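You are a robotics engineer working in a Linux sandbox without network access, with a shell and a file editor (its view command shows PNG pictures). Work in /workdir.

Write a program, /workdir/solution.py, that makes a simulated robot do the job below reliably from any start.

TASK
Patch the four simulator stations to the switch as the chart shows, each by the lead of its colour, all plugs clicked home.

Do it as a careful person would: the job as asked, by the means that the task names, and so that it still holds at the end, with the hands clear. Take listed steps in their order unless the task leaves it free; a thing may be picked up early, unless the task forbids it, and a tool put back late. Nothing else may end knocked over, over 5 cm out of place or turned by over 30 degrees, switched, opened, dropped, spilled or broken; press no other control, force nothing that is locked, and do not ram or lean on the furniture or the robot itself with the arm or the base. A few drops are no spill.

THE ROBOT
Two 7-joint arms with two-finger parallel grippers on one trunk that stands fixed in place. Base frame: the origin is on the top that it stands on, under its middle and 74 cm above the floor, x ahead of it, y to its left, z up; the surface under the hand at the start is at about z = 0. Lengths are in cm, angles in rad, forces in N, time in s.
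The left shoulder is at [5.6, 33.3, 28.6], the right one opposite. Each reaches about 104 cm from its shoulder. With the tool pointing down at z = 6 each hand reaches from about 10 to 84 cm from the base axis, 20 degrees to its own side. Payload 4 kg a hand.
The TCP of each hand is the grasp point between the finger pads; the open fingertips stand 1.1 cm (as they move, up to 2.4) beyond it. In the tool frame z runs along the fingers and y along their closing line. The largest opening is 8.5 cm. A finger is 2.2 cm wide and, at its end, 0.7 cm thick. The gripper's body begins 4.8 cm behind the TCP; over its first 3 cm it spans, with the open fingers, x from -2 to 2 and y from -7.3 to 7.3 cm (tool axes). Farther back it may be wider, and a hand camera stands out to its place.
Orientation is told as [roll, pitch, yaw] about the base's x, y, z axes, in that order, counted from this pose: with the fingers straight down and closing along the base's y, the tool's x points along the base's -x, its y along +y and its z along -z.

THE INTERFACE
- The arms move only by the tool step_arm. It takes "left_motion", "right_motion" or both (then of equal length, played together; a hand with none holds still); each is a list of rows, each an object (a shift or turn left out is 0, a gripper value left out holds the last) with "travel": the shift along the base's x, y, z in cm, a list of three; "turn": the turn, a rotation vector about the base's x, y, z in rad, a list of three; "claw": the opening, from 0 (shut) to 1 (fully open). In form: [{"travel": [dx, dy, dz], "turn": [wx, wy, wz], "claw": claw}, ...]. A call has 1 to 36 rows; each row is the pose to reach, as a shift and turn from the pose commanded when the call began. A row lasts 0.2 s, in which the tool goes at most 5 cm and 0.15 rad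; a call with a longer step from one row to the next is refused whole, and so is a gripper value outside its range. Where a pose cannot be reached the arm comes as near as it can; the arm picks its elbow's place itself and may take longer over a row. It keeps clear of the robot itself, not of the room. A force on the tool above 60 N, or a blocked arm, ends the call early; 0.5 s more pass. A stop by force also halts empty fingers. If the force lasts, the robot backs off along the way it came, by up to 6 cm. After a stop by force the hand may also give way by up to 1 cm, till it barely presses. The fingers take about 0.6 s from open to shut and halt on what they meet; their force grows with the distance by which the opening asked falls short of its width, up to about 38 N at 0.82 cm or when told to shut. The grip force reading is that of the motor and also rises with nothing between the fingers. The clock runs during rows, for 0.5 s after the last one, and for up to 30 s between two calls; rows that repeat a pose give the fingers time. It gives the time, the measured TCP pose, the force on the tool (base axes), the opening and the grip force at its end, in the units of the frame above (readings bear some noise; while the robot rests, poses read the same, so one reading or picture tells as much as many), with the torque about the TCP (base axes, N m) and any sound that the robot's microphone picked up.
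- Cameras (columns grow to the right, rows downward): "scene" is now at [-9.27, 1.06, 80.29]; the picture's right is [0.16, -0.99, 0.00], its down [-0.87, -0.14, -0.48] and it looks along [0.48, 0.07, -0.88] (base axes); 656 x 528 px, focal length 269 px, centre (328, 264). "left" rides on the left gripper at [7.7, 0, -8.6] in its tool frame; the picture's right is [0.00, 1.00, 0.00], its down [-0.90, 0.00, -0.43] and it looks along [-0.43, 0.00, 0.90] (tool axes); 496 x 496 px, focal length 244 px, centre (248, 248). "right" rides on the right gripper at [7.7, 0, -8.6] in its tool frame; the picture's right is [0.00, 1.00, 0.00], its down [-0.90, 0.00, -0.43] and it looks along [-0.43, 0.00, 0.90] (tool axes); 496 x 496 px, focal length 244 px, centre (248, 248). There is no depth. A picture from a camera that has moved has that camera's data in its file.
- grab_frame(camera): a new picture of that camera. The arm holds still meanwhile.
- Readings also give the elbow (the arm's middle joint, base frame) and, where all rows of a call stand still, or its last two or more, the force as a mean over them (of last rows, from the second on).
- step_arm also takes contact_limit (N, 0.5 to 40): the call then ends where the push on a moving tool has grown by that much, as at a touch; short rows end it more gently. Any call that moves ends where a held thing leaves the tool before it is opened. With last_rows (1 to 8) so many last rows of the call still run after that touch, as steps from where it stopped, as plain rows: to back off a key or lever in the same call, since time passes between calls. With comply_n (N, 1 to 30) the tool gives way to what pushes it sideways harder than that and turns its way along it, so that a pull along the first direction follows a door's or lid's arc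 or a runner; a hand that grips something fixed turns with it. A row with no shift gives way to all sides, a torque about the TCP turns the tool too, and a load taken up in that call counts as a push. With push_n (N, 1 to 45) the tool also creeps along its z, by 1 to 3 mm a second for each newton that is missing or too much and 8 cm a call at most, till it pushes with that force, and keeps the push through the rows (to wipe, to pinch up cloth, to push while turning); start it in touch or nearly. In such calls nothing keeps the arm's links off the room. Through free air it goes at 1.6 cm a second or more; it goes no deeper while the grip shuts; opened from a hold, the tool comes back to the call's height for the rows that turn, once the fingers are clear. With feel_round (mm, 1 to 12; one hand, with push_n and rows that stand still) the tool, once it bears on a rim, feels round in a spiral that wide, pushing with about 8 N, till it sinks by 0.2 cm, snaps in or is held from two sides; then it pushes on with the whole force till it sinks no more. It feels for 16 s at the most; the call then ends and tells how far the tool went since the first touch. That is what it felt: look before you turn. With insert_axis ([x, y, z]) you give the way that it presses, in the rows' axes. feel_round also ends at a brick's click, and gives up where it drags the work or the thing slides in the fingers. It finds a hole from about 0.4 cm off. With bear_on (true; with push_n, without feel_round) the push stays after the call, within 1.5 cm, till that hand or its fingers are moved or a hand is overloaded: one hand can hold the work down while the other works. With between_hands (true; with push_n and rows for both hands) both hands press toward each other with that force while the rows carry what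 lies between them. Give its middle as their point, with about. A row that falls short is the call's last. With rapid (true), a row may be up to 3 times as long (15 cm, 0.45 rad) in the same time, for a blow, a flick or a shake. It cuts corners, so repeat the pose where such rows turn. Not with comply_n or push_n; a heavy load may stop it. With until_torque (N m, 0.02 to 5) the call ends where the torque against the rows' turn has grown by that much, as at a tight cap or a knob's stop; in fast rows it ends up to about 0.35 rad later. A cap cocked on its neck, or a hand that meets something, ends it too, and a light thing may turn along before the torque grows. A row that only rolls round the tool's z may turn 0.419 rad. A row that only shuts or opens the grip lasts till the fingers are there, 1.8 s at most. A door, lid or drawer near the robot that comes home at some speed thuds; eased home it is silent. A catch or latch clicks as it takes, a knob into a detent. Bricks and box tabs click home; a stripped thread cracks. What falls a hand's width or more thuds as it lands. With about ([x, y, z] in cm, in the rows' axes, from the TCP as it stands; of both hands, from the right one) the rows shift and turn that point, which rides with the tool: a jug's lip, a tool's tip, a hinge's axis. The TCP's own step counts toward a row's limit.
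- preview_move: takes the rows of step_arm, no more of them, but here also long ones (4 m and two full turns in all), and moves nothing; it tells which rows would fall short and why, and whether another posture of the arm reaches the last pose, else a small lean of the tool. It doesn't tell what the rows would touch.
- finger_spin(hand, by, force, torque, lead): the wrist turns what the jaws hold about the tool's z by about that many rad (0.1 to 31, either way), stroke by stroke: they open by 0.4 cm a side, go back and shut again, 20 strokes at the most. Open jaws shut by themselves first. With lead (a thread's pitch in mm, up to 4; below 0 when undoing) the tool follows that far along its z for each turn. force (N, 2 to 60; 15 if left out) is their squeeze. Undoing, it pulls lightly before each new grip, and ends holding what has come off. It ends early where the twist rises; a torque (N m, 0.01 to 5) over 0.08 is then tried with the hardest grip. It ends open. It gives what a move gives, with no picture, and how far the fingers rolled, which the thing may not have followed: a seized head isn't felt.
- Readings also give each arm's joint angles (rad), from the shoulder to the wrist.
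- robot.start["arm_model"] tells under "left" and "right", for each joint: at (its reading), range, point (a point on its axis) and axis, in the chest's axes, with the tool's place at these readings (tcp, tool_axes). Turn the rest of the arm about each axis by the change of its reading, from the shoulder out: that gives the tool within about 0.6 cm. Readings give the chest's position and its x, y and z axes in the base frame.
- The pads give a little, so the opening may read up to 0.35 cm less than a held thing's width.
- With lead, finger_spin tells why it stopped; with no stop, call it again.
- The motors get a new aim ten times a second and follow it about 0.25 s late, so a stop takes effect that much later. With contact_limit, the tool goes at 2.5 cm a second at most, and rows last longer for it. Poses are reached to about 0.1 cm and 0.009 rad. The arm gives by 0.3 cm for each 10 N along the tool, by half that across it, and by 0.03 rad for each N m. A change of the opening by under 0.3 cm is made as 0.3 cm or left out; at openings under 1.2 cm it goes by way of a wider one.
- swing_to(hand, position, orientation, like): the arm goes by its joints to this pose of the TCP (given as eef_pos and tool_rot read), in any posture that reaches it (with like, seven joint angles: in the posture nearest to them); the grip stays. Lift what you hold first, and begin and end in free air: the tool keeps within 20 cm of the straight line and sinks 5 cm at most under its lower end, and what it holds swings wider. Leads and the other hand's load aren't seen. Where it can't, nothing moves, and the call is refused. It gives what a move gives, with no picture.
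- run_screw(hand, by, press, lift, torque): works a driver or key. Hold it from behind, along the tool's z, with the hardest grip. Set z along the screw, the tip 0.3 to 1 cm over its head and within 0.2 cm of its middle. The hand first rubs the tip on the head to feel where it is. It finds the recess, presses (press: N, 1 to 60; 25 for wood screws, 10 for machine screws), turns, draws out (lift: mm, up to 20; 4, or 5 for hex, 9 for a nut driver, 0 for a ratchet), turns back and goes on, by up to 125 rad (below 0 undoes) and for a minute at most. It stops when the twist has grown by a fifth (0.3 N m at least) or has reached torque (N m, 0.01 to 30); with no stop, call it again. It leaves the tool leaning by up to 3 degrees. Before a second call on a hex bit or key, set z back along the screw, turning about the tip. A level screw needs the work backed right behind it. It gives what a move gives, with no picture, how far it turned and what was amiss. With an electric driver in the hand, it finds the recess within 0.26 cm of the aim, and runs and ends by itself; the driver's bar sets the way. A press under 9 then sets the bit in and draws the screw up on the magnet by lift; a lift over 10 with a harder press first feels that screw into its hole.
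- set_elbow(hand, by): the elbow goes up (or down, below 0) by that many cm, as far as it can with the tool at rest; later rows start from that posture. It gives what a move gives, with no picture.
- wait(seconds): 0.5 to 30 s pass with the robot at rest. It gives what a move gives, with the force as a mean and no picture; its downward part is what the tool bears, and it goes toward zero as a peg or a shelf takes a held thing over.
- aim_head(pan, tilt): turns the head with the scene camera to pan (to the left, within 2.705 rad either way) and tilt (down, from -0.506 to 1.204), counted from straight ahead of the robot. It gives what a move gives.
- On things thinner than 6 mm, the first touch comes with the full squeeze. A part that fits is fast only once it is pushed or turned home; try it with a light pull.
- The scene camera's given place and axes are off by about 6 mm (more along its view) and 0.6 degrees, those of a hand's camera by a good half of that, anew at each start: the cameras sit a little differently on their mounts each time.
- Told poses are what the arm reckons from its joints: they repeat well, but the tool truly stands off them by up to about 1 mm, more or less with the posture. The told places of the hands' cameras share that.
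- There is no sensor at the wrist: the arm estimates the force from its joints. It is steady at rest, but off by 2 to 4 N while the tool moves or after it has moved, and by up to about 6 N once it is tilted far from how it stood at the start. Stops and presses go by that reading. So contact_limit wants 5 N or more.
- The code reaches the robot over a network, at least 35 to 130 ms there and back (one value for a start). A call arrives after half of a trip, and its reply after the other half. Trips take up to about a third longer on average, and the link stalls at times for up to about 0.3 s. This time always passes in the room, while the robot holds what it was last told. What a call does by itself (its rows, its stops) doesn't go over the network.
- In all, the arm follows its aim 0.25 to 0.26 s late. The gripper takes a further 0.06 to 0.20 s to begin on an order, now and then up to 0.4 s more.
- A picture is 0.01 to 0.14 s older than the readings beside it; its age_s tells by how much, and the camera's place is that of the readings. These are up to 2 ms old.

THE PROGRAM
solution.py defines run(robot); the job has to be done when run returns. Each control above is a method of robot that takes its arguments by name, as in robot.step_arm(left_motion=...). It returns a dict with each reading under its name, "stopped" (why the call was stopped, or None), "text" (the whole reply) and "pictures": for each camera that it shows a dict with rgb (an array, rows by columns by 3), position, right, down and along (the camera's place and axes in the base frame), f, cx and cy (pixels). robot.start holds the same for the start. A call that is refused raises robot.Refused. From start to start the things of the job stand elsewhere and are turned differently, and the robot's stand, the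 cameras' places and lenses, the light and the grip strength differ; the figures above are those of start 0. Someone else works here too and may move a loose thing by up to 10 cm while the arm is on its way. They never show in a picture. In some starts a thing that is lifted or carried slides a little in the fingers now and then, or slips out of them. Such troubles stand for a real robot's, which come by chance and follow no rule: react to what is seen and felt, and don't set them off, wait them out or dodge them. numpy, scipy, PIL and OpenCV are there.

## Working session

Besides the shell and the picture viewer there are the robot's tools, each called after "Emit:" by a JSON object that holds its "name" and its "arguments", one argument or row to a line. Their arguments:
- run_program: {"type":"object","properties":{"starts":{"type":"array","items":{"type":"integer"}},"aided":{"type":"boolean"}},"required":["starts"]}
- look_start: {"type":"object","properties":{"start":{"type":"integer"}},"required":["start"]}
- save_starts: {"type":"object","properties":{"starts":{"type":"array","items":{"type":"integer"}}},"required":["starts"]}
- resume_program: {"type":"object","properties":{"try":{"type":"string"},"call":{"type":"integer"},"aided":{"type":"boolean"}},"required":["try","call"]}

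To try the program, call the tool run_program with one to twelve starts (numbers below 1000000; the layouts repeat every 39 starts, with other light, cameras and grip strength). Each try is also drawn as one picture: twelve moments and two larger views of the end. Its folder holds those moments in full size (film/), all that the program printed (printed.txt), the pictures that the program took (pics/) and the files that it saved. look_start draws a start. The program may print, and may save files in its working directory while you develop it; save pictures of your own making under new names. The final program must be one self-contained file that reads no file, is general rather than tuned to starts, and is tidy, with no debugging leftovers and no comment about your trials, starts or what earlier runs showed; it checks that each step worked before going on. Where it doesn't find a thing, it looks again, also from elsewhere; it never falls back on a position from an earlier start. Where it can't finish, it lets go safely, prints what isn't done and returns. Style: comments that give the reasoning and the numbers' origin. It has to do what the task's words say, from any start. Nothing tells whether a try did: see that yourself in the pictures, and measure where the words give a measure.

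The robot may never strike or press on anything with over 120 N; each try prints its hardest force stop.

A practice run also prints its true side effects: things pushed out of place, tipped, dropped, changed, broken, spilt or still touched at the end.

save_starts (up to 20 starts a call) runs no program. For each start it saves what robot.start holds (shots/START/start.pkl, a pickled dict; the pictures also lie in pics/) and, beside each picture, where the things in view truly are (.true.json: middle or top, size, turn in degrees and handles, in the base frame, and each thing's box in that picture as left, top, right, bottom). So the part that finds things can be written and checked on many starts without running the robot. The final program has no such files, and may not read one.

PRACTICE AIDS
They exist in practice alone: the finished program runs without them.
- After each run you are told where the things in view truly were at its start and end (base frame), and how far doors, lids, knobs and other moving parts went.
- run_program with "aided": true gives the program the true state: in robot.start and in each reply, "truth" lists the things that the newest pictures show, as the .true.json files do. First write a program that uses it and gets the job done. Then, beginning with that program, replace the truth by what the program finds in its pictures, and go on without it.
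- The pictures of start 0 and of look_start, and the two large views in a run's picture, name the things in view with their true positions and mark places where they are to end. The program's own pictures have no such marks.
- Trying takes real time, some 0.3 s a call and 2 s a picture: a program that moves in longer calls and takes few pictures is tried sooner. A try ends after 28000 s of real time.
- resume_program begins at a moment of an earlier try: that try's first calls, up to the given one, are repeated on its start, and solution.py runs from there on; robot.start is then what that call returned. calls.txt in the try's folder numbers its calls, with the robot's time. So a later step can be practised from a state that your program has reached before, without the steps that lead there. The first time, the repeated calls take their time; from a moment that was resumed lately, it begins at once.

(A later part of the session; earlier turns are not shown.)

```bash
cd /workdir && cat src/c_route.py src/d_arm.py
```

```text
# ---------------------------------------------------------------- routes of a plug

SEATED_HEIGHT = BOX_TOP + BOOT_HALF[0]                  # of the boot's middle
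CARRY_HEIGHT = SEATED_HEIGHT + NOSE_LENGTH + 0.35       # the nose just clears the boxes
DRAW_BACK = 4.5                                         # takes the fingers off a seated plug and its cord
# Leans of the fingers from the plug's axis (see grip_pose), the best first.  A flatter hand meets
# the bench when it takes the plug; a steeper one meets it, or the boxes, when it plugs in.
PLUGGING_LEANS = np.radians([54, 46, 62, 38, -54, 70, -62, 30, -48, 24])
CARRYING_LEANS = np.radians([80, 62, 100, -80, 48, 118, 34])

AWKWARD_COST = 12.0             # costs count roughly in rad of joint travel; a plain route has 3 to 8

# A route: the posture over the plug, the plug's frame and the lean of the grip, the frame's pose at
# the goal, the kind of way there (see carry), and for a port its number, the level run before it
# and how awkwardly the hand leans there.
Route = namedtuple("Route", "cost posture frame lean goal way port run_in awkward", defaults=(None, None, 0.0))


def _heading_and_tilt(tools):
    axes = tools[..., :3, :3] @ TOOL_DOWN
    quaternion = Rotation.from_matrix(axes).as_quat()
    heading = 2 * np.arctan2(quaternion[..., 2:3], quaternion[..., 3:])
    return heading, Rotation.from_matrix(turn(-heading * Z) @ axes).as_rotvec()


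def swivel_between(a, b, near=0.0):
    """The hand's turn about the vertical from a to b; of the possible ones, that nearest to the one given."""
    change = (_heading_and_tilt(b)[0] - _heading_and_tilt(a)[0])[..., 0]
    return near + (change - near + np.pi) % (2 * np.pi) - np.pi


def carry(a, b, way):
    """Tool poses from a to b.

    The way is three numbers: about how far the hand swivels; how much its tilting comes
    before (above 0) or after its swivelling, which steers round a straight wrist; and how
    high it is hoisted at the start, to come down again on the second half.
    """
    (heading, tilt), (_, end_tilt) = _heading_and_tilt(a), _heading_and_tilt(b)
    swivel, haste, hoist = swivel_between(a, b, way[..., 0])[..., None], way[..., 1:2], way[..., 2:] * Z
    return [pose(a[..., :3, 3] + share * (b[..., :3, 3] - a[..., :3, 3]) + height * hoist,
                 turn((heading + (share - early) * swivel) * Z) @ turn(tilt + (share + early) * (end_tilt - tilt)) @ TOOL_DOWN)
            for share, height in ((0.0, 1.0), (0.2, 1.0), (0.4, 0.9), (0.6, 0.5), (0.8, 0.15), (1.0, 0.0))
            for early in [haste * share * (1 - share)]]


def grip_frames(plug):
    """The plug's frame for each way that the hand could come at it, the best first."""
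    frames = []
    for quarter in range(4):
        axes = plug[:3, :3] @ turn(quarter * np.pi / 2 * X)
        roll = np.arctan2(axes[2, 1], axes[2, 2])
        if abs(axes[2, 0]) > 0.9:                       # standing: any face will do
            frames.append((0.0, pose(plug[:3, 3], axes)))
            continue
        # Closing fingers mostly turn the plug flat between them, so the hand need not match its roll:
        # it follows as far as it stays clear of the bench, or rolls to keep its knuckles off a box.
        for hand_roll in (np.clip(roll, -0.3, 0.3), -0.13, 0.13, -0.26, 0.26, -0.42, 0.42):
            if abs(hand_roll - roll) < 0.8:
                frames.append((0.5 * abs(hand_roll) + abs(hand_roll - roll),
                               pose(plug[:3, 3], axes @ turn((hand_roll - roll) * X))))
    return [frame for _, frame in sorted(frames, key=lambda item: item[0])]


def off_bench(tool):
    """The same pose, raised if a corner of the open fingers would meet the bench."""
    corners = np.array([(x, y, FINGER_REACH) for x in (-FINGER_HALF_WIDTH, FINGER_HALF_WIDTH) for y in (-1.6, 1.6)])
    lowest = (corners @ tool[2, :3]).min() + tool[2, 3]
    return shifted(tool, max(0.0, 0.12 - lowest) * Z)


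def grasp_pose(frame, lean):
    return off_bench(frame @ grip_pose(lean))


def followed(frame, plug):
    """A grip's frame moved onto a newer sighting of its plug, keeping the hand's roll."""
    return pose(plug[:3, 3], turn(np.cross(frame[:3, 0], plug[:3, 0])) @ frame[:3, :3])


def raised(tools, plugs):
    """The same poses with the plug at carrying height."""
    return shifted(tools, np.maximum(CARRY_HEIGHT - plugs[..., 2:3, 3], 4.0) * Z)


def is_wide_grip(frame, plug):
    """Do fingers that close along the frame's y take the plug across its wide side?"""
    return abs(frame[:3, 1] @ plug[:3, 1]) > np.sqrt(0.5)


def seat_poses(rail, port, wide_grip):
    """Poses of the gripped plug's frame in a port; the port's wide side lies along the row."""
    tops = [-X, X] if wide_grip else [-Y, Y]
    return [rail @ plug_pose([0, PORT_OFFSETS[port], SEATED_HEIGHT], -Z, top) for top in tops]


def leans_forward(seat):
    """Does the hand lean toward the robot when it has the plug's frame at this pose?"""
    return seat[0, 2] < -0.5


def docking_way(seated_tool, run_in):
    """In front of the port, over it, in it, and drawn back.

    The plug comes in level from the front, under the arches of other leads;
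    its nose sweeps away a cord that lies on the port.
    """
    over = shifted(seated_tool, (CARRY_HEIGHT - SEATED_HEIGHT) * Z)
    return shifted(over, -run_in * X), over, seated_tool, shifted(seated_tool, -DRAW_BACK * seated_tool[:3, 2])


class Chains:
    """Many trial motions at once: each has a posture, the pose it stands at, its slack, cost and choices."""

    def __init__(self, **columns):
        self.__dict__.update(columns)

    @classmethod
    def starting(cls, postures, tool, costs):
        count = len(postures)
        return cls(q=postures, first=postures, number=np.arange(count), cost=costs + np.zeros(count),
                   tool=np.tile(tool, (count, 1, 1)), slack=np.full(count, np.inf))

    def __len__(self):
        return len(self.q)

    def where(self, index, **more):
        return Chains(**{**{name: column[index] for name, column in vars(self).items()}, **more})

    def follow(self, room, waypoints):
        """The chains that get through the waypoints."""
        q, slack = room.trace(self.q, waypoints, self.slack)
        alive = slack > 0
        return self.where(alive, q=q[alive], slack=slack[alive],
                          tool=np.broadcast_to(waypoints[-1], self.tool.shape)[alive])

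    def carried(self, room, waypoints, hoist=0.0):
        """The chains that get to the first waypoint by some way, and through the rest; the best first."""
        index, ways = [], []
        for i, short in enumerate(swivel_between(self.tool, waypoints[0])):
            swivels = [short, short - np.copysign(2 * np.pi, short)][:1 + (abs(short) > 1.4)]
            ways += product(swivels, (0.0, 0.7, -0.7), {hoist, 0.6 * hoist, 0.0})
            index += [i] * (len(ways) - len(index))
        ways = np.array(ways)
        going = self.where(index, way=ways, cost=self.cost[index] + np.abs(ways - hoist * Z) @ [0.8, 0.5, 0.35])
        going = going.follow(room, carry(going.tool, waypoints[0], ways) + list(waypoints[1:]))
        # The true grip differs by some mm from the planned one, which a tight way may not bear.
        going.cost = going.cost + np.interp(going.slack, (0.0, 0.8, 2.0), (6.0, 1.8, 0.0))
        return going.where(np.argsort(going.cost))


class RoutePlanner:
    """Finds a grip and postures in which one arm can take a plug all the way to its goal."""

    def __init__(self, room, joints, misses, anchor):
        self.room, self.joints, self.misses, self.anchor = room, joints, misses, anchor

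    def hoist(self, frame):
        """The cord from a station near the rail's end often falls round that end, where it would catch.

        It comes free if its other plug is first lifted till the cord is nearly straight.
        """
        if self.anchor is None or PORT_OFFSETS[self.anchor] - RAIL_RIGHT > CORD_LENGTH / 3:
            return 0.0
        far = np.linalg.norm((frame[:3, 3] - port_points(self.room.rail)[self.anchor])[:2])
        return np.sqrt(max((TETHER - 10) ** 2 - far ** 2, 0))

    def awkwardness(self, port, seat):
        """A hand that leans over filled ports, or back among the arches, tends to hook a cord; then it does so again."""
        back, left = seat[:3, 2] @ self.room.rail[:3, :2]
        cords = sum(back > 0.5 or left * (PORT_OFFSETS[other] - PORT_OFFSETS[port]) > 1 for other in self.room.filled)
        return cords and AWKWARD_COST + 0.7 * cords + 6.0 * sum(np.allclose(seat, miss, atol=0.9) for miss in self.misses)

    def may_reach(self, tools):
        """A quick test: the wrist, 31 cm behind the TCP, between elbow folded and elbow stretched."""
        wrist = tools[..., :3, 3] - 31 * tools[..., :3, 2]
        far = np.linalg.norm(wrist - self.room.linkage.points[1], axis=-1)
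        return (far > 25) & (far < 72.5) & self.room.hand_fits(tools) & self.room.wrist_fits(wrist)

    def lift(self, plug, lean):
        """The grip's frame and the chains that have lifted the plug with this lean; or None."""
        frames = grip_frames(plug)
        grasps = np.array([grasp_pose(frame, lean) for frame in frames]).reshape(-1, 4, 4)
        for i in np.flatnonzero((grasps[:, 2, 2] < -0.35) & self.may_reach(grasps))[:2]:
            above = raised(grasps[i], frames[i])
            q = self.room.postures(above, self.joints)
            askew = np.sort(np.abs(frames[i][:3, 1] @ plug[:3, 1:3]))[0]
            chains = Chains.starting(q, above, 0.6 * swing_length(self.joints, q) + 12 * askew)
            chains = chains.follow(self.room, [grasps[i], above])
            if len(chains):
                return frames[i], chains
        return None

    def dock(self, chains, frame, lean, port, wide_grip):
        """{a chain's number: its best Route into the port}."""
        routes = {}
        options = [(awkward + 2.0 * (run_in < 2), seat, run_in, awkward)
                   for seat in seat_poses(self.room.rail, port, wide_grip) for run_in in (4.0, 1.0)
                   for awkward in [self.awkwardness(port, seat)]]
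        for extra, seat, run_in, awkward in sorted(options, key=lambda option: option[0]):
            waypoints = np.array(docking_way(seat @ grip_pose(lean), run_in))
            hopeful = chains.where([number not in routes or routes[number].cost > cost + extra + 1.5
                                    for number, cost in zip(chains.number, chains.cost)])
            if len(hopeful) and self.may_reach(waypoints).all():
                done = hopeful.carried(self.room, waypoints, self.hoist(frame))
                way_out = -X if leans_forward(seat) else unit(Z - waypoints[-1][:3, 2])
                cramped = self.room.trace(done.q, [shifted(waypoints[-1], 8 * way_out)])[1] <= 0 if len(done) else 0
                for cost, number, first, way in zip(done.cost + extra + 2.5 * cramped, done.number, done.first, done.way):
                    if number not in routes or cost < routes[number].cost:
                        routes[number] = Route(cost, first, frame, lean, seat, way, port, run_in, awkward)
        return routes

    def to_port(self, plug, lean, ports, doubt):
        """The best Route with this lean into one of the ports ({port: its cost}); or None.

        The plug may lie on its other face than it seems to; a posture that
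        has no way for that case costs the doubt more.
        """
        frame, chains = self.lift(plug, lean) or (None, None)
        routes = []
        for port, cost in ports.items() if chains else ():
            wide_grip = is_wide_grip(frame, plug)
            likely = self.dock(chains, frame, lean, port, wide_grip)
            other = self.dock(chains, frame, lean, port, not wide_grip) if doubt else {}
            routes += [route._replace(cost=route.cost + cost + doubt * (number not in other or other[number].awkward > 0))
                       for number, route in likely.items()]
            routes += [route._replace(cost=route.cost + cost + 3 * doubt) for route in other.values()]
        return min(routes, key=lambda route: route.cost, default=None)

    def onward(self, tool, frame, lean, port, wide_grip):
        """The Route into the port for a plug that is in the fingers; or None."""
        chains = Chains.starting(self.joints[None], tool, 0.0).follow(self.room, [raised(tool, frame)])
        return self.dock(chains, frame, lean, port, wide_grip).get(0) if len(chains) else None

    def to_spot(self, frame, chains, lean, spot):
        """The Route by which one of the chains lays the plug on a spot of the bench; or None."""
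        goal = grasp_pose(spot, lean)
        done = chains.carried(self.room, [raised(goal, spot), goal]) if self.may_reach(goal) else ()
        return Route(done.cost[0], done.first[0], frame, lean, spot, done.way[0]) if len(done) else None

    def pull(self, hold, lean, goals):
        """(posture, way): down over a cord, with it to the bench before the boxes, and on to one of the goals; or None."""
        frame, chains = self.lift(hold, lean) or (None, None)
        out = min(self.room.rail[0, 3] - 9 - hold[0, 3], 0) * X
        for goal in goals if chains else ():
            grasp = grasp_pose(frame, lean)
            low = [off_bench(shifted(grasp, shift * [1, 1, 0] - grasp[2, 3] * Z)) for shift in (out, goal - hold[:3, 3])]
            way = [raised(grasp, frame), grasp, shifted(grasp, out), *low]
            done = chains.follow(self.room, way)
            if len(done):
                return done.first[done.cost.argmin()], way
        return None

# ---------------------------------------------------------------- driving an arm

CAMERA_IN_TOOL = np.array([7.7, 0.0, -8.6])
PARKED = np.array([-1.6, 0.45, -1.0, 1.5, 0.4, 1.4, 2.3])   # elbow out, hand high beside the rail
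SNAG_FORCE = 15                 # well over the force reading's drift, and harmless to a cord
TUG_FORCE = 11                  # a cord pulled harder than this can unlatch its plug


class View:
    """A picture and the pose of its camera; a hand's picture also knows the hand's pose and opening."""

    def __init__(self, picture, mount=np.eye(4), tool=None, opening=None):
        axes = np.c_[picture["right"], picture["down"], picture["along"]]
        self.rgb = np.ascontiguousarray(picture["rgb"], np.uint8)
        self.told = pose(picture["position"], Rotation.from_matrix(axes).as_matrix())
        self.camera = self.told @ mount
        self.focal = picture["f"]
        self.centre = np.array([picture["cx"], picture["cy"]]) - 0.5
        self.tool, self.opening = tool, opening

    def project(self, points, camera=None):
        camera = self.camera if camera is None else camera
        local = (points - camera[:3, 3]) @ camera[:3, :3]
        return self.centre + self.focal * local[..., :2] / np.maximum(local[..., 2:], 0.1)

    def rays(self, pixels):
        local = (np.asarray(pixels) - self.centre) / self.focal
        return unit(local @ self.camera[:3, :2].T + self.camera[:3, 2])

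    def at_height(self, pixels, z):
        rays = self.rays(pixels)
        return self.camera[:3, 3] + rays * (z - self.camera[2, 3]) / np.minimum(rays[..., 2:], -1e-3)

    def scale_at(self, point):
        """Pixels to the cm."""
        return self.focal / max((point - self.camera[:3, 3]) @ self.camera[:3, 2], 0.1)

    def sample(self, points, image=None):
        """The picture's values at a grid of points; 0 outside it."""
        pixels = np.clip(self.project(points), -9, 2000).astype(np.float32)
        return cv2.remap(self.rgb if image is None else image, pixels[..., 0], pixels[..., 1], cv2.INTER_LINEAR)

    @cached_property
    def colours(self):
        return colour_strengths(self.rgb)

    @cached_property
    def unhidden(self):
        """1 where the camera's own hand can't be in the way."""
        mask = np.ones(self.rgb.shape[:2], np.uint8)
        if self.tool is not None:
            gap = self.opening / 2
            tip = FINGER_REACH - 1.3 * (self.opening / FULL_OPENING) ** 2
            # Finger, its joint, the links and the palm, as boxes (low and high corner) in the tool's frame.
            boxes = [((-1.2, gap, -2.5), (1.2, gap + 1.2, tip + 0.1)),
                     ((-1.4, gap + 0.1, -4.0), (1.5, gap + 3.2, tip - 4.1)),
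                     ((-2.0, 0.6, -8.0), (2.0, 7.3, tip - 6.0))]
            for low, high in boxes + [((-2.2, -2.0, -8.0), (2.2, 2.0, -5.5))]:
                for side in (1, -1):
                    corners = np.array(list(product(*zip(low, high)))) * [1, side, 1]
                    pixels = self.project(placed(self.tool, corners))
                    cv2.fillConvexPoly(mask, cv2.convexHull(np.clip(pixels, -3000, 3000).astype(np.int32)), 0)
        return mask


class Arm:
    """One arm: its latest readings and its moves."""

    def __init__(self, robot, side):
        self.robot, self.side = robot, side
        self.linkage = Linkage(robot.start["arm_model"][side], np.array(robot.start["chest position"]))
        self.mount = np.eye(4)      # the camera's true pose in the frame of its told one
        self.rail = None            # the rail as this arm has measured it
        self.parked = False
        self.trail = []             # the poses that its rows have passed
        self.latches = 0            # snaps heard during its calls, less pops: a latch takes with one and lets go with the other
        self.read(robot.start)

    def read(self, reply):
        axes = Rotation.from_euler("xyz", reply[self.side + "_tool_rot"]).as_matrix() @ TOOL_DOWN
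        self.tool = pose(reply[self.side + "_eef_pos"], axes)
        self.joints = np.array(reply[self.side + "_joint angles"])
        self.opening = reply[self.side + "_gripper_width"]
        self.force = np.array(reply[self.side + "_force"])
        return self.listen(reply)

    def listen(self, reply):
        self.latches += sum(line.count("snap") - line.count("pop")
                            for line in reply["text"].splitlines() if line.startswith("heard"))
        return reply

    def play(self, rows, **options):
        try:
            return self.read(self.robot.step_arm(**{self.side + "_motion": rows}, **options))
        except self.robot.Refused as refusal:
            raise Setback(f"a move was refused: {refusal}") from None

    def rows_through(self, waypoints, pace):
        """Poses for successive rows, gathering and losing speed gently.

        A row goes up to 3.2 cm and 0.12 rad.  No joint turns by over 0.17 rad in one:
        at about 0.21 it lags, and the elbow leaves the way that was checked.
        """
        way, lengths, q = [self.tool], [], self.joints[None]
        for start, end in zip([self.tool, *waypoints], waypoints):
            count = steps_between(start, end, 3.2, 0.12)
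            for k in range(1, count + 1):
                last, goal = way[-1], blend(start, end, k / count)
                change = self.linkage.step(q, goal, 1e-3)[0] - self.linkage.step(q, last, 1e-3)[0]
                q = q + self.linkage.step(q, goal, 1e-3)[0]
                way.append(goal)
                lengths.append(max(np.linalg.norm(goal[:3, 3] - last[:3, 3]) / 3.2, np.abs(change).max() / 0.17,
                                   np.linalg.norm(turn_between(last, goal)) / 0.12, 1e-6))
        marks = np.r_[0, np.cumsum(lengths)]
        count = int(np.ceil(marks[-1] / pace)) + (2 if marks[-1] > 0.3 * pace else 0)
        speeds = np.minimum(np.minimum(np.arange(count) + 1, count - np.arange(count)), 3)
        poses = []
        for done in np.cumsum(speeds) / speeds.sum() * marks[-1]:
            leg = min(np.searchsorted(marks, done) - 1, len(lengths) - 1)
            poses.append(blend(way[leg], way[leg + 1], (done - marks[leg]) / lengths[leg]))
        return np.array(poses)

    def rows_to(self, poses):
        return [{"travel": list(p[:3, 3] - self.tool[:3, 3]), "turn": list(turn_between(self.tool, p))} for p in poses]

    def can_follow(self, waypoints):
        """The robot's own verdict on a way."""
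        try:
            return "fall short" not in self.robot.preview_move(**{self.side + "_motion": self.rows_to(waypoints)})["text"]
        except self.robot.Refused:
            return False

    def move(self, waypoints, pace=1.0, **options):
        """Straight ways through the waypoints.  Raises Touch where a contact_limit ends the move."""
        self.parked = False
        poses, opening = self.rows_through(waypoints, pace), self.opening
        while len(poses):
            part = poses[:24]                           # under half a turn a call
            stopped = self.play(self.rows_to(part), **options)["stopped"]
            misses = (np.linalg.norm(part[:, :3, 3] - self.tool[:3, 3], axis=1)
                      + 10 * np.linalg.norm(turn_between(part, self.tool), axis=1))
            done = misses.argmin() + 1 if stopped else len(part)
            self.trail += list(poses[:done])
            poses = poses[done:]
            if stopped and "left the tool" in stopped and self.opening > opening - 0.1:
                continue                                # the fingers still hold: it was a cord that they had brushed
            if stopped:
                raise (Touch if "as was asked" in stopped else Setback)(f"the {self.side} arm was {stopped}")
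            if not self.is_at(part[-1], 0.8, 0.08):
                raise Setback(f"the {self.side} arm fell short of its way")

    def feels_something(self, waypoints, force, pace=1.0):
        """Move till the end, or till the force has grown by so much; tells which."""
        try:
            self.move(waypoints, pace, contact_limit=force)
        except Touch:
            return True
        return False

    def press_down(self, latches):
        """Push straight down till more than so many latches have taken, with 45 N at most; then ease off.

        The arm gives like a spring of 15 to 30 N a cm, and rows count from the
        pose asked: so it goes in short steps, and takes back what it didn't sink.
        """
        height, step = self.tool[2, 3], 0.25
        for _ in range(20):
            if self.latches > latches or self.force[2] > 45:
                break
            stopped = self.play([{"travel": [0, 0, -step]}] * 2)["stopped"]
            height = self.tool[2, 3] if stopped else height - step
        self.play([{"travel": [0, 0, self.tool[2, 3] - height]}] * 2)

    def is_held_sideways(self):
        """The tool follows nearly all of a small sideways wiggle, unless what it holds stands in a hole."""
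        stroke, relief, ends = 0.8 * self.tool[:3, 1], np.clip(self.force[2] / 20, 0, 0.5) * Z, []
        for travel in (relief + stroke / 2, -stroke, stroke / 2):
            self.play([{"travel": list(travel)}] * 2)
            ends.append(self.tool[:3, 3])
        return (ends[0] - ends[1]) @ stroke < 0.45 * stroke @ stroke

    def is_at(self, goal, distance, angle):
        return (np.linalg.norm(goal[:3, 3] - self.tool[:3, 3]) < distance
                and np.linalg.norm(turn_between(self.tool, goal)) < angle)

    def set_opening(self, opening):
        self.play([{"claw": opening / FULL_OPENING}])

    def swing(self, postures, goal=None):
        """By the joints through the postures, in pieces short enough to stay on the way that was checked.

        Tells whether the robot has made all the pieces; it may know of no way for one.
        """
        self.parked = False
        start = self.joints
        for i, posture in enumerate(postures):
            count = int(np.abs(posture - start)[:6].max() / 1.0) + 1
            for k in range(1, count + 1):
                like = start + (posture - start) * k / count
                last = goal is not None and i == len(postures) - 1 and k == count
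                target = goal if last else self.linkage.forward(like[None])[0][0]
                angles = Rotation.from_matrix(target[:3, :3] @ TOOL_DOWN).as_euler("xyz")
                try:
                    reply = self.read(self.robot.swing_to(hand=self.side, position=list(target[:3, 3]),
                                                          orientation=list(angles), like=list(like)))
                except self.robot.Refused:
                    return False
                if reply["stopped"]:
                    raise Setback(f"the {self.side} arm was stopped: {reply['stopped']}")
            start = posture
        return True

    def picture(self):
        reply = self.listen(self.robot.grab_frame(camera=self.side))
        return View(reply["pictures"][self.side], self.mount, self.tool, self.opening)


def eye_of(tools):
    return tools[..., :3, :3] @ CAMERA_IN_TOOL + tools[..., :3, 3]


def viewing_pose(target, distance, heading, tilt=(0.0, 0.0)):
    """A tool pose whose camera has the target 14 degrees off the fingers' line, where they never hide it."""
    axes = turn(np.r_[tilt, 0.0]) @ turn(heading * Z) @ TOOL_DOWN
    return pose(target - axes @ (CAMERA_IN_TOOL + distance * np.array([-0.24, 0.0, 0.97])), axes)
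```

```bash
cd /workdir && cat src/i_job.py | head -290
```

```text
# Leeways for fit_plug.  The bench fixes a flat plug's height, roll and pitch, and a tipped one's roll;
# the fingers fix nearly all; a port leaves only the depth free.
FLAT = np.array([2.0, 2.0, 0.05, 0.02, 0.01, 1.0])
TIPPED = np.array([2.0, 2.0, 2.0, 0.02, 1.0, 1.0])
IN_HAND = np.array([0.3, 0.05, 0.03, 0.02, 0.01, 0.03])
END_ON = IN_HAND * [0.1, 1, 1, 1, 1, 1]                 # from behind, a slide along the plug can't be seen
IN_PORT = np.array([2.0, 0.1, 0.05, 0.01, 0.01, 0.01])
UNLATCHED = 0.5                 # a plug that hasn't clicked stands this much higher in its port
SQUARE_GRIP = 2 * BOOT_HALF[1] + 0.07                   # a wider opening has the boot by its edges
DETOUR_COST = 9.0               # of laying a plug elsewhere before it is plugged in
QUARTER_ROLL = pose([0, 0, 0], turn(np.pi / 2 * X))

Choice = namedtuple("Choice", "cost arm plug route")
Attempt = namedtuple("Attempt", "arm lean place")


def lies_between(port, others):
    return min(others, default=port) < port < max(others, default=port)


class Patcher(Bench):
    """The job: one plug after the other from the bench into its port."""

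    def __init__(self, robot):
        super().__init__(robot)
        self.patches = {}           # colour: its two ports; the leads in the order to be patched
        self.last_seen = {}         # colour: where its loose plugs were
        self.felt = {}              # colour: a loose plug's pose, with its wide side as the fingers have felt it
        self.attempts = []          # the grips tried since a plug last went home or its cord was pulled
        self.misses = []            # the seats into which a plug would not go
        self.pulled_at = []         # where cords have been taken hold of
        self.moves = Counter()      # colour: how often its next plug has been laid elsewhere
        self.held = None            # the held plug's frame in the tool's
        self.handed_over = False    # the last step only passed the work to the other arm

    def able_arms(self):
        return [arm for arm in (self.arm, self.other(self.arm)) if arm.rail is not None]

    def open_ports(self, colour):
        return [port for port in self.patches[colour] if port not in self.filled]

    # ---- finding a lead's plugs

    def is_loose(self, plug):
        """Neither a seated plug nor one of the chart's coloured bars."""
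        seated = port_points(self.rail)[list(self.filled)] + BOOT_HALF[0] * Z
        return ((np.linalg.norm(seated - plug[:3, 3], axis=1) > 1.5).all()
                and (plug[:3, 3] - self.chart[:3, 3]) @ self.chart[:3, 2] > 1.2 + 0.1 * plug[2, 3])

    def in_port(self, colour, port, views):
        """The Sighting of a plug that would stand in the port; None if no view shows the place."""
        return fit_plug(views, colour, shifted(seat_poses(self.arm.rail, port, True)[0], UNLATCHED / 2 * Z), IN_PORT)

    def views_round(self, target):
        """Two views of a place, by the arm at work if it can get there; or none."""
        for arm in self.able_arms():
            views = self.look_at(arm, target)
            if len(views) > 1:
                self.arm = arm
                return views
        return []

    def loose_plugs(self, colour, views):
        fits = [self.in_port(colour, port, views) for port in self.open_ports(colour)]
        fits = [fit for fit in fits if fit and fit.unfilled < 0.15] + find_plugs(views, colour, self.is_open)
        return [fit.pose for fit in fits if self.is_loose(fit.pose)][:len(self.open_ports(colour))]

    def look_for(self, colour):
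        """The lead's loose plugs and the views that show them; first where they were, then all round."""
        places = ((-10, -4, 0), (-8, -20, 0), (-8, 14, 0), (3, -14, 3), (3, 6, 3), (-20, -4, 0))
        for target in [self.last_seen[colour], *placed(self.rail, places)]:
            views = self.views_round(target)
            plugs = self.loose_plugs(colour, views)
            if plugs:           # from above, a plug that its cord has tipped looks much like a flat one
                views += self.look_across(self.arm, plugs[0][:3, 3], unit(np.cross(Z, plugs[0][:3, 0] + 1e-3 * Y)))
                fits = [fit_plug(views, colour, plug) for plug in plugs]
                plugs = [fit.pose if fit and fit.unfilled < 0.25 else plug for fit, plug in zip(fits, plugs)]
                plugs = list(filter(self.is_loose, plugs))
            if plugs:
                self.last_seen[colour] = np.mean([plug[:3, 3] for plug in plugs], 0)
                return [self.settled(colour, plug, showing(views, colour, plug)) for plug in plugs], views
        return [], []

    def was_felt(self, colour, plug):
        """A released plug springs a few cm at most; but its twin lies as near as 4 cm."""
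        reach = 1.5 if len(self.open_ports(colour)) == 2 else 6.0
        return colour in self.felt and np.linalg.norm(self.felt[colour][:3, 3] - plug[:3, 3]) < reach

    def as_felt(self, colour, plug):
        """The boot's sides differ by 1 mm, which the fingers tell better than the cameras."""
        if self.was_felt(colour, plug):
            match = np.abs(self.felt[colour][:3, 1:3].T @ plug[:3, 1:3])
            if np.trace(match) < match.sum() / 2:
                return plug @ QUARTER_ROLL
        return plug

    def settled(self, colour, plug, views):
        """A plug on the bench has its wide or its narrow face down; it lies flat, or tipped by 0.2 onto its nose."""
        if plug[2, 3] > 1.5 or abs(plug[2, 0]) > 0.4:
            return self.as_felt(colour, plug)
        tipped = abs(plug[2, 0]) > 0.09
        nose = plug[:3, 0] if tipped else unit(plug[:3, 0] * [1, 1, 0])
        side, leeway = unit(np.cross(nose, Z)), TIPPED if tipped else FLAT
        faces = [(plug_pose([*plug[:2, 3], plug[2, 3] if tipped else half], nose, top), leeway[order]) for half, top, order in
                 ((BOOT_HALF[2], np.cross(side, nose), [0, 1, 2, 3, 4, 5]), (BOOT_HALF[1], side, [0, 2, 1, 3, 5, 4]))]
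        if len(self.open_ports(colour)) == 2 and not self.moves[colour]:
            faces = faces[:1]           # only a cord's twist rolls a plug onto its narrow face
        free = fit_plug(views, colour, plug, rounds=1)
        fits = [fit for guess, leeway in faces for fit in [fit_plug(views, colour, guess, leeway)] if fit]
        # The free fit always matches a little better, as it also fits the pictures' faults.
        if free and fits and min(fit.misfit for fit in fits) < free.misfit + 0.04:
            plug = min(fits, key=lambda fit: fit.misfit).pose
        return self.as_felt(colour, plug)

    def look_again(self, colour, plug, views):
        """A new picture joins the views; the plug must still be where they have it."""
        view = self.arm.picture()
        if not self.is_open(plug[None, :3, 3], view.camera[:3, 3])[0]:
            return plug
        views.append(view)
        fit = fit_plug(views, colour, plug)
        if fit is None or fit.unfilled > 0.25 or np.linalg.norm(fit.pose[:3, 3] - plug[:3, 3]) > 1.5:
            raise Setback(f"the {colour} plug is not where it was")
        return self.settled(colour, fit.pose, views)

    # ---- choosing what to do with them

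    def anchor(self, colour):
        """The port that holds the lead's first plug; or None."""
        return next((port for port in self.patches[colour] if port in self.filled), None)

    def planner(self, arm, colour):
        return RoutePlanner(self.room(arm, PARKED), arm.joints, self.misses, self.anchor(colour))

    def reluctance(self, arm, plug, lean=None):
        """The cost of doing again what has failed: the same grip, or any grip on the same plug."""
        return sum(2.5 * (attempt.arm is arm and attempt.lean == lean)
                   + 4.0 * (np.linalg.norm(attempt.place - plug[:3, 3]) < 2) for attempt in self.attempts)

    def hindrance(self, plug, plugs):
        """A plug close before the boxes has to go first, or its own cord would drag it against them."""
        depth, *depths = [(self.rail[:3, 3] - each[:3, 3]) @ self.rail[:3, 0] for each in [plug, *plugs]]
        return 12.0 * (min(depths) < min(depth, 9.5))

    def port_costs(self, colour):
        """{open port: what speaks against it}.

        A lead's near port should come first: on a way longer than half the cord, the other end
        is dragged along, even round the rail's end.  The cord's twist mostly rolls that end onto
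        its side, and then the hand has to lean along the row to plug it in: so, above all, the
        last port should not lie between filled ones.
        """
        ports = self.open_ports(colour)
        ways = np.abs(port_points(self.rail)[ports, 1] - self.last_seen[colour][1])
        costs = np.array([0.2 * way + 1.5 * max(way - 22, 0) + 40.0 * lies_between(last, [*self.filled, port])
                          for port, last, way in zip(ports, ports[::-1], ways)])
        return dict(zip(ports, costs - costs.min()))

    def way_to_port(self, colour, plugs, leans=PLUGGING_LEANS, limit=np.inf):
        """The best Choice that takes one of the plugs into a port; or None."""
        options = [(2.5 * (arm is not self.arm) + self.hindrance(plug, plugs) + 0.3 * rank + self.reluctance(arm, plug, lean),
                    arm, plug, lean) for arm in self.able_arms() for plug in plugs for rank, lean in enumerate(leans)]
        ports, best = self.port_costs(colour), None
        for cost, arm, plug, lean in sorted(options, key=lambda option: option[0]):
            if cost + 2.5 > (best.cost if best else limit):         # no route costs much less than 2.5
                break
            doubt = 0.0 if self.was_felt(colour, plug) or len(ports) == 2 else 2.0
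            route = self.planner(arm, colour).to_port(plug, lean, ports, doubt)
            if route and cost + route.cost < (best.cost if best else limit):
                best = Choice(cost + route.cost, arm, plug, route)
        return best

    def open_bench(self):
        """Places before the boxes, clear of the robot's own foot."""
        places = placed(self.rail, list(product(np.arange(-8, -30, -3.5), np.arange(RAIL_RIGHT - 2, RAIL_LEFT + 1, 3.5), [0])))
        return places[places[:, 0] > 12]

    def free_spots(self, colour, plug, plugs, views):
        """Places and directions to lay a plug down in, the best first.

        A bent cord flings a released plug round, so it should trail straight behind it.
        """
        angles = np.arange(16) * np.pi / 8
        spots = plug_pose(self.open_bench()[:, None] + BOOT_HALF[2] * Z,
                          np.c_[np.cos(angles), np.sin(angles), 0 * angles], Z).reshape(-1, 4, 4)
        outline = np.array([(x, y, -0.4) for x in np.arange(-3, 3.1, 0.75) for y in np.arange(-2.25, 2.3, 0.75)])
        points = outline @ np.swapaxes(spots[:, :3, :3], 1, 2) + spots[:, None, :3, 3]
        taken, seen = other_leads_at(views, colour, points)
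        pull = (spots[:, :3, 3] - (plug[:3, 3] - 10 * plug[:3, 0]))[:, :2]
        bend = np.arccos(np.clip((unit(pull) * spots[:, :2, 0]).sum(1), -1, 1))
        shift = np.linalg.norm(spots[:, :2, 3] - plug[:2, 3], axis=1)
        costs = (6.0 * taken.any(1) + 2.0 * (~seen).mean(1) + 5 * bend + 0.15 * shift
                 + 0.5 * np.maximum(10 - np.linalg.norm(pull, axis=1), 0))
        usable = (gap_to_boxes(self.rail, points).min(1) > 2.5) & (shift > 4)       # off the rail's base plate
        for twin, back in product(plugs, (0, 3, 6)):
            usable &= (twin is plug) | (np.linalg.norm(spots[:, :3, 3] - back * spots[:, :3, 0] - twin[:3, 3], axis=1) > 4.5)
        if self.anchor(colour) is not None:
            anchor = port_points(self.rail)[self.anchor(colour)]
            usable &= np.linalg.norm(spots[:, :3, 3] - 4 * spots[:, :3, 0] - anchor, axis=1) < TETHER - 7
        return spots[usable][np.argsort(costs[usable])]

    def way_to_spot(self, colour, plugs, views):
        """A Choice that lays a plug elsewhere, at the cost of taking it to its port from there; or None."""
        choices, hopeless = [], 2 * AWKWARD_COST
        for arm, plug in sorted(product(self.able_arms(), plugs),
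                                key=lambda pair: self.reluctance(*pair) + self.hindrance(pair[1], plugs)):
            planner = self.planner(arm, colour)
            leans = sorted(CARRYING_LEANS, key=lambda lean: self.reluctance(arm, plug, lean))
            lifts = list(islice(((lean, *lift) for lean in leans for lift in [planner.lift(plug, lean)] if lift), 3))
            routes = (next(filter(None, (planner.to_spot(frame, chains, lean, spot) for lean, frame, chains in lifts)), None)
                      for spot in self.free_spots(colour, plug, plugs, views)[:150 if lifts else 0])
            for route in islice(filter(None, routes), 20):
                lying = route.goal @ np.linalg.inv(route.frame) @ plug
                onward = self.way_to_port(colour, [lying], PLUGGING_LEANS[:4] if choices else PLUGGING_LEANS, hopeless)
                choices.append(Choice((onward.cost if onward else hopeless) + self.hindrance(plug, plugs), arm, plug, route))
                if onward and not onward.route.awkward:
                    return choices[-1]
        return min(choices, key=lambda choice: choice.cost, default=None)

    # ---- handling a plug

    def can_carry(self, grasp, route):
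        """The robot's own verdict on the way from the grasp to the route's goal."""
        above, goal = raised(grasp, route.frame), grasp_pose(route.goal, route.lean)
        ending = [raised(goal, route.goal), goal] if route.port is None else list(docking_way(goal, route.run_in))
        return self.arm.can_follow([grasp, above] + carry(above, ending[0], route.way) + ending[1:])

    def grip(self, colour, plug, route, views):
        """Come down over the plug, looking twice on the way, and close on it; gives the grip's frame."""
        arm, grasp = self.arm, grasp_pose(route.frame, route.lean)
        views = showing(views, colour, plug)
        self.park(self.other(arm))
        self.travel(arm, route.posture, raised(grasp, route.frame))
        if not self.can_carry(grasp, route):
            raise Setback(f"the {arm.side} arm can't follow the route for the {colour} plug")
        plug = self.look_again(colour, plug, views)
        arm.move([shifted(grasp_pose(followed(route.frame, plug), route.lean), 2.2 * Z)], contact_limit=SNAG_FORCE)
        frame = followed(route.frame, self.look_again(colour, plug, views))
        grasp = grasp_pose(frame, route.lean)
        if arm.feels_something([shifted(grasp, 1.5 * Z), grasp], 10) and arm.tool[2, 3] > grasp[2, 3] + 0.55:
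            raise Setback(f"the fingers met something over the {colour} plug")
        too_high = (arm.tool - frame @ grip_pose(route.lean))[2, 3]
        if too_high > 0.15:             # as the fingers close in, they come off the bench and the knuckles off a box
            arm.set_opening(1.8)
            arm.feels_something([shifted(arm.tool, -min(too_high, 0.35) * Z)], 10)
        arm.set_opening(0.0)
        if arm.opening < 0.9:
            raise Setback(f"the fingers missed the {colour} boot")
        # The fingers have centred the plug and turned it parallel to them.
        held = np.linalg.inv(arm.tool) @ frame
        nose = unit(held[:3, 0] * [1, 0, 1])
        self.held = plug_pose(held[:3, 3] * [1, 0, 1], nose, np.cross(nose, Y * np.sign(held[1, 1])))
        arm.trail = [arm.tool]
        return arm.tool @ self.held

    def check_hold(self, colour):
        """See the plug in the fingers, and follow it if it has slid a little."""
        arm, end_on = self.arm, unit(self.held[:3, 3] - CAMERA_IN_TOOL) @ self.held[:3, 0] > 0.8
        fit = arm.opening > 1.0 and fit_plug([arm.picture()], colour, arm.tool @ self.held, END_ON if end_on else IN_HAND)
        if not fit or fit.misfit > 0.45 or fit.unfilled > 0.32:
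            raise Setback(f"the {colour} plug has slipped")
        self.held = np.linalg.inv(arm.tool) @ fit.pose

    def note_width(self, colour, frame):
        """The opening tells across which side the plug is held: True for the wide one."""
        wide_grip = self.arm.opening > BOOT_HALF[1] + BOOT_HALF[2]
        self.felt[colour] = frame if wide_grip else frame @ QUARTER_ROLL
        return wide_grip

    def lay_down(self, colour, frame, route):
        arm, goal = self.arm, off_bench(route.goal @ np.linalg.inv(self.held))
        above = raised(arm.tool, frame)
        arm.move([above] + carry(above, raised(goal, route.goal), route.way), contact_limit=SNAG_FORCE)
        if arm.opening < 0.9:
            raise Setback(f"the {colour} plug has slipped")
        arm.feels_something([goal], 8)
        self.note_width(colour, route.goal)
        self.held, self.last_seen[colour] = None, route.goal[:3, 3]
        self.let_go()

    def onward_route(self, colour, frame, route):
        """The route is planned anew for the plug as it is held."""
        arm = self.arm
        if arm.opening > SQUARE_GRIP:       # the bench may keep a plug from turning flat between the fingers
            arm.move([shifted(arm.tool, Z)], contact_limit=SNAG_FORCE)
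            frame = arm.tool @ self.held
        if not 2 * BOOT_HALF[2] - 0.12 < arm.opening < SQUARE_GRIP:
            raise Setback(f"the fingers closed to {arm.opening:.2f} cm, not squarely on the {colour} boot")
```

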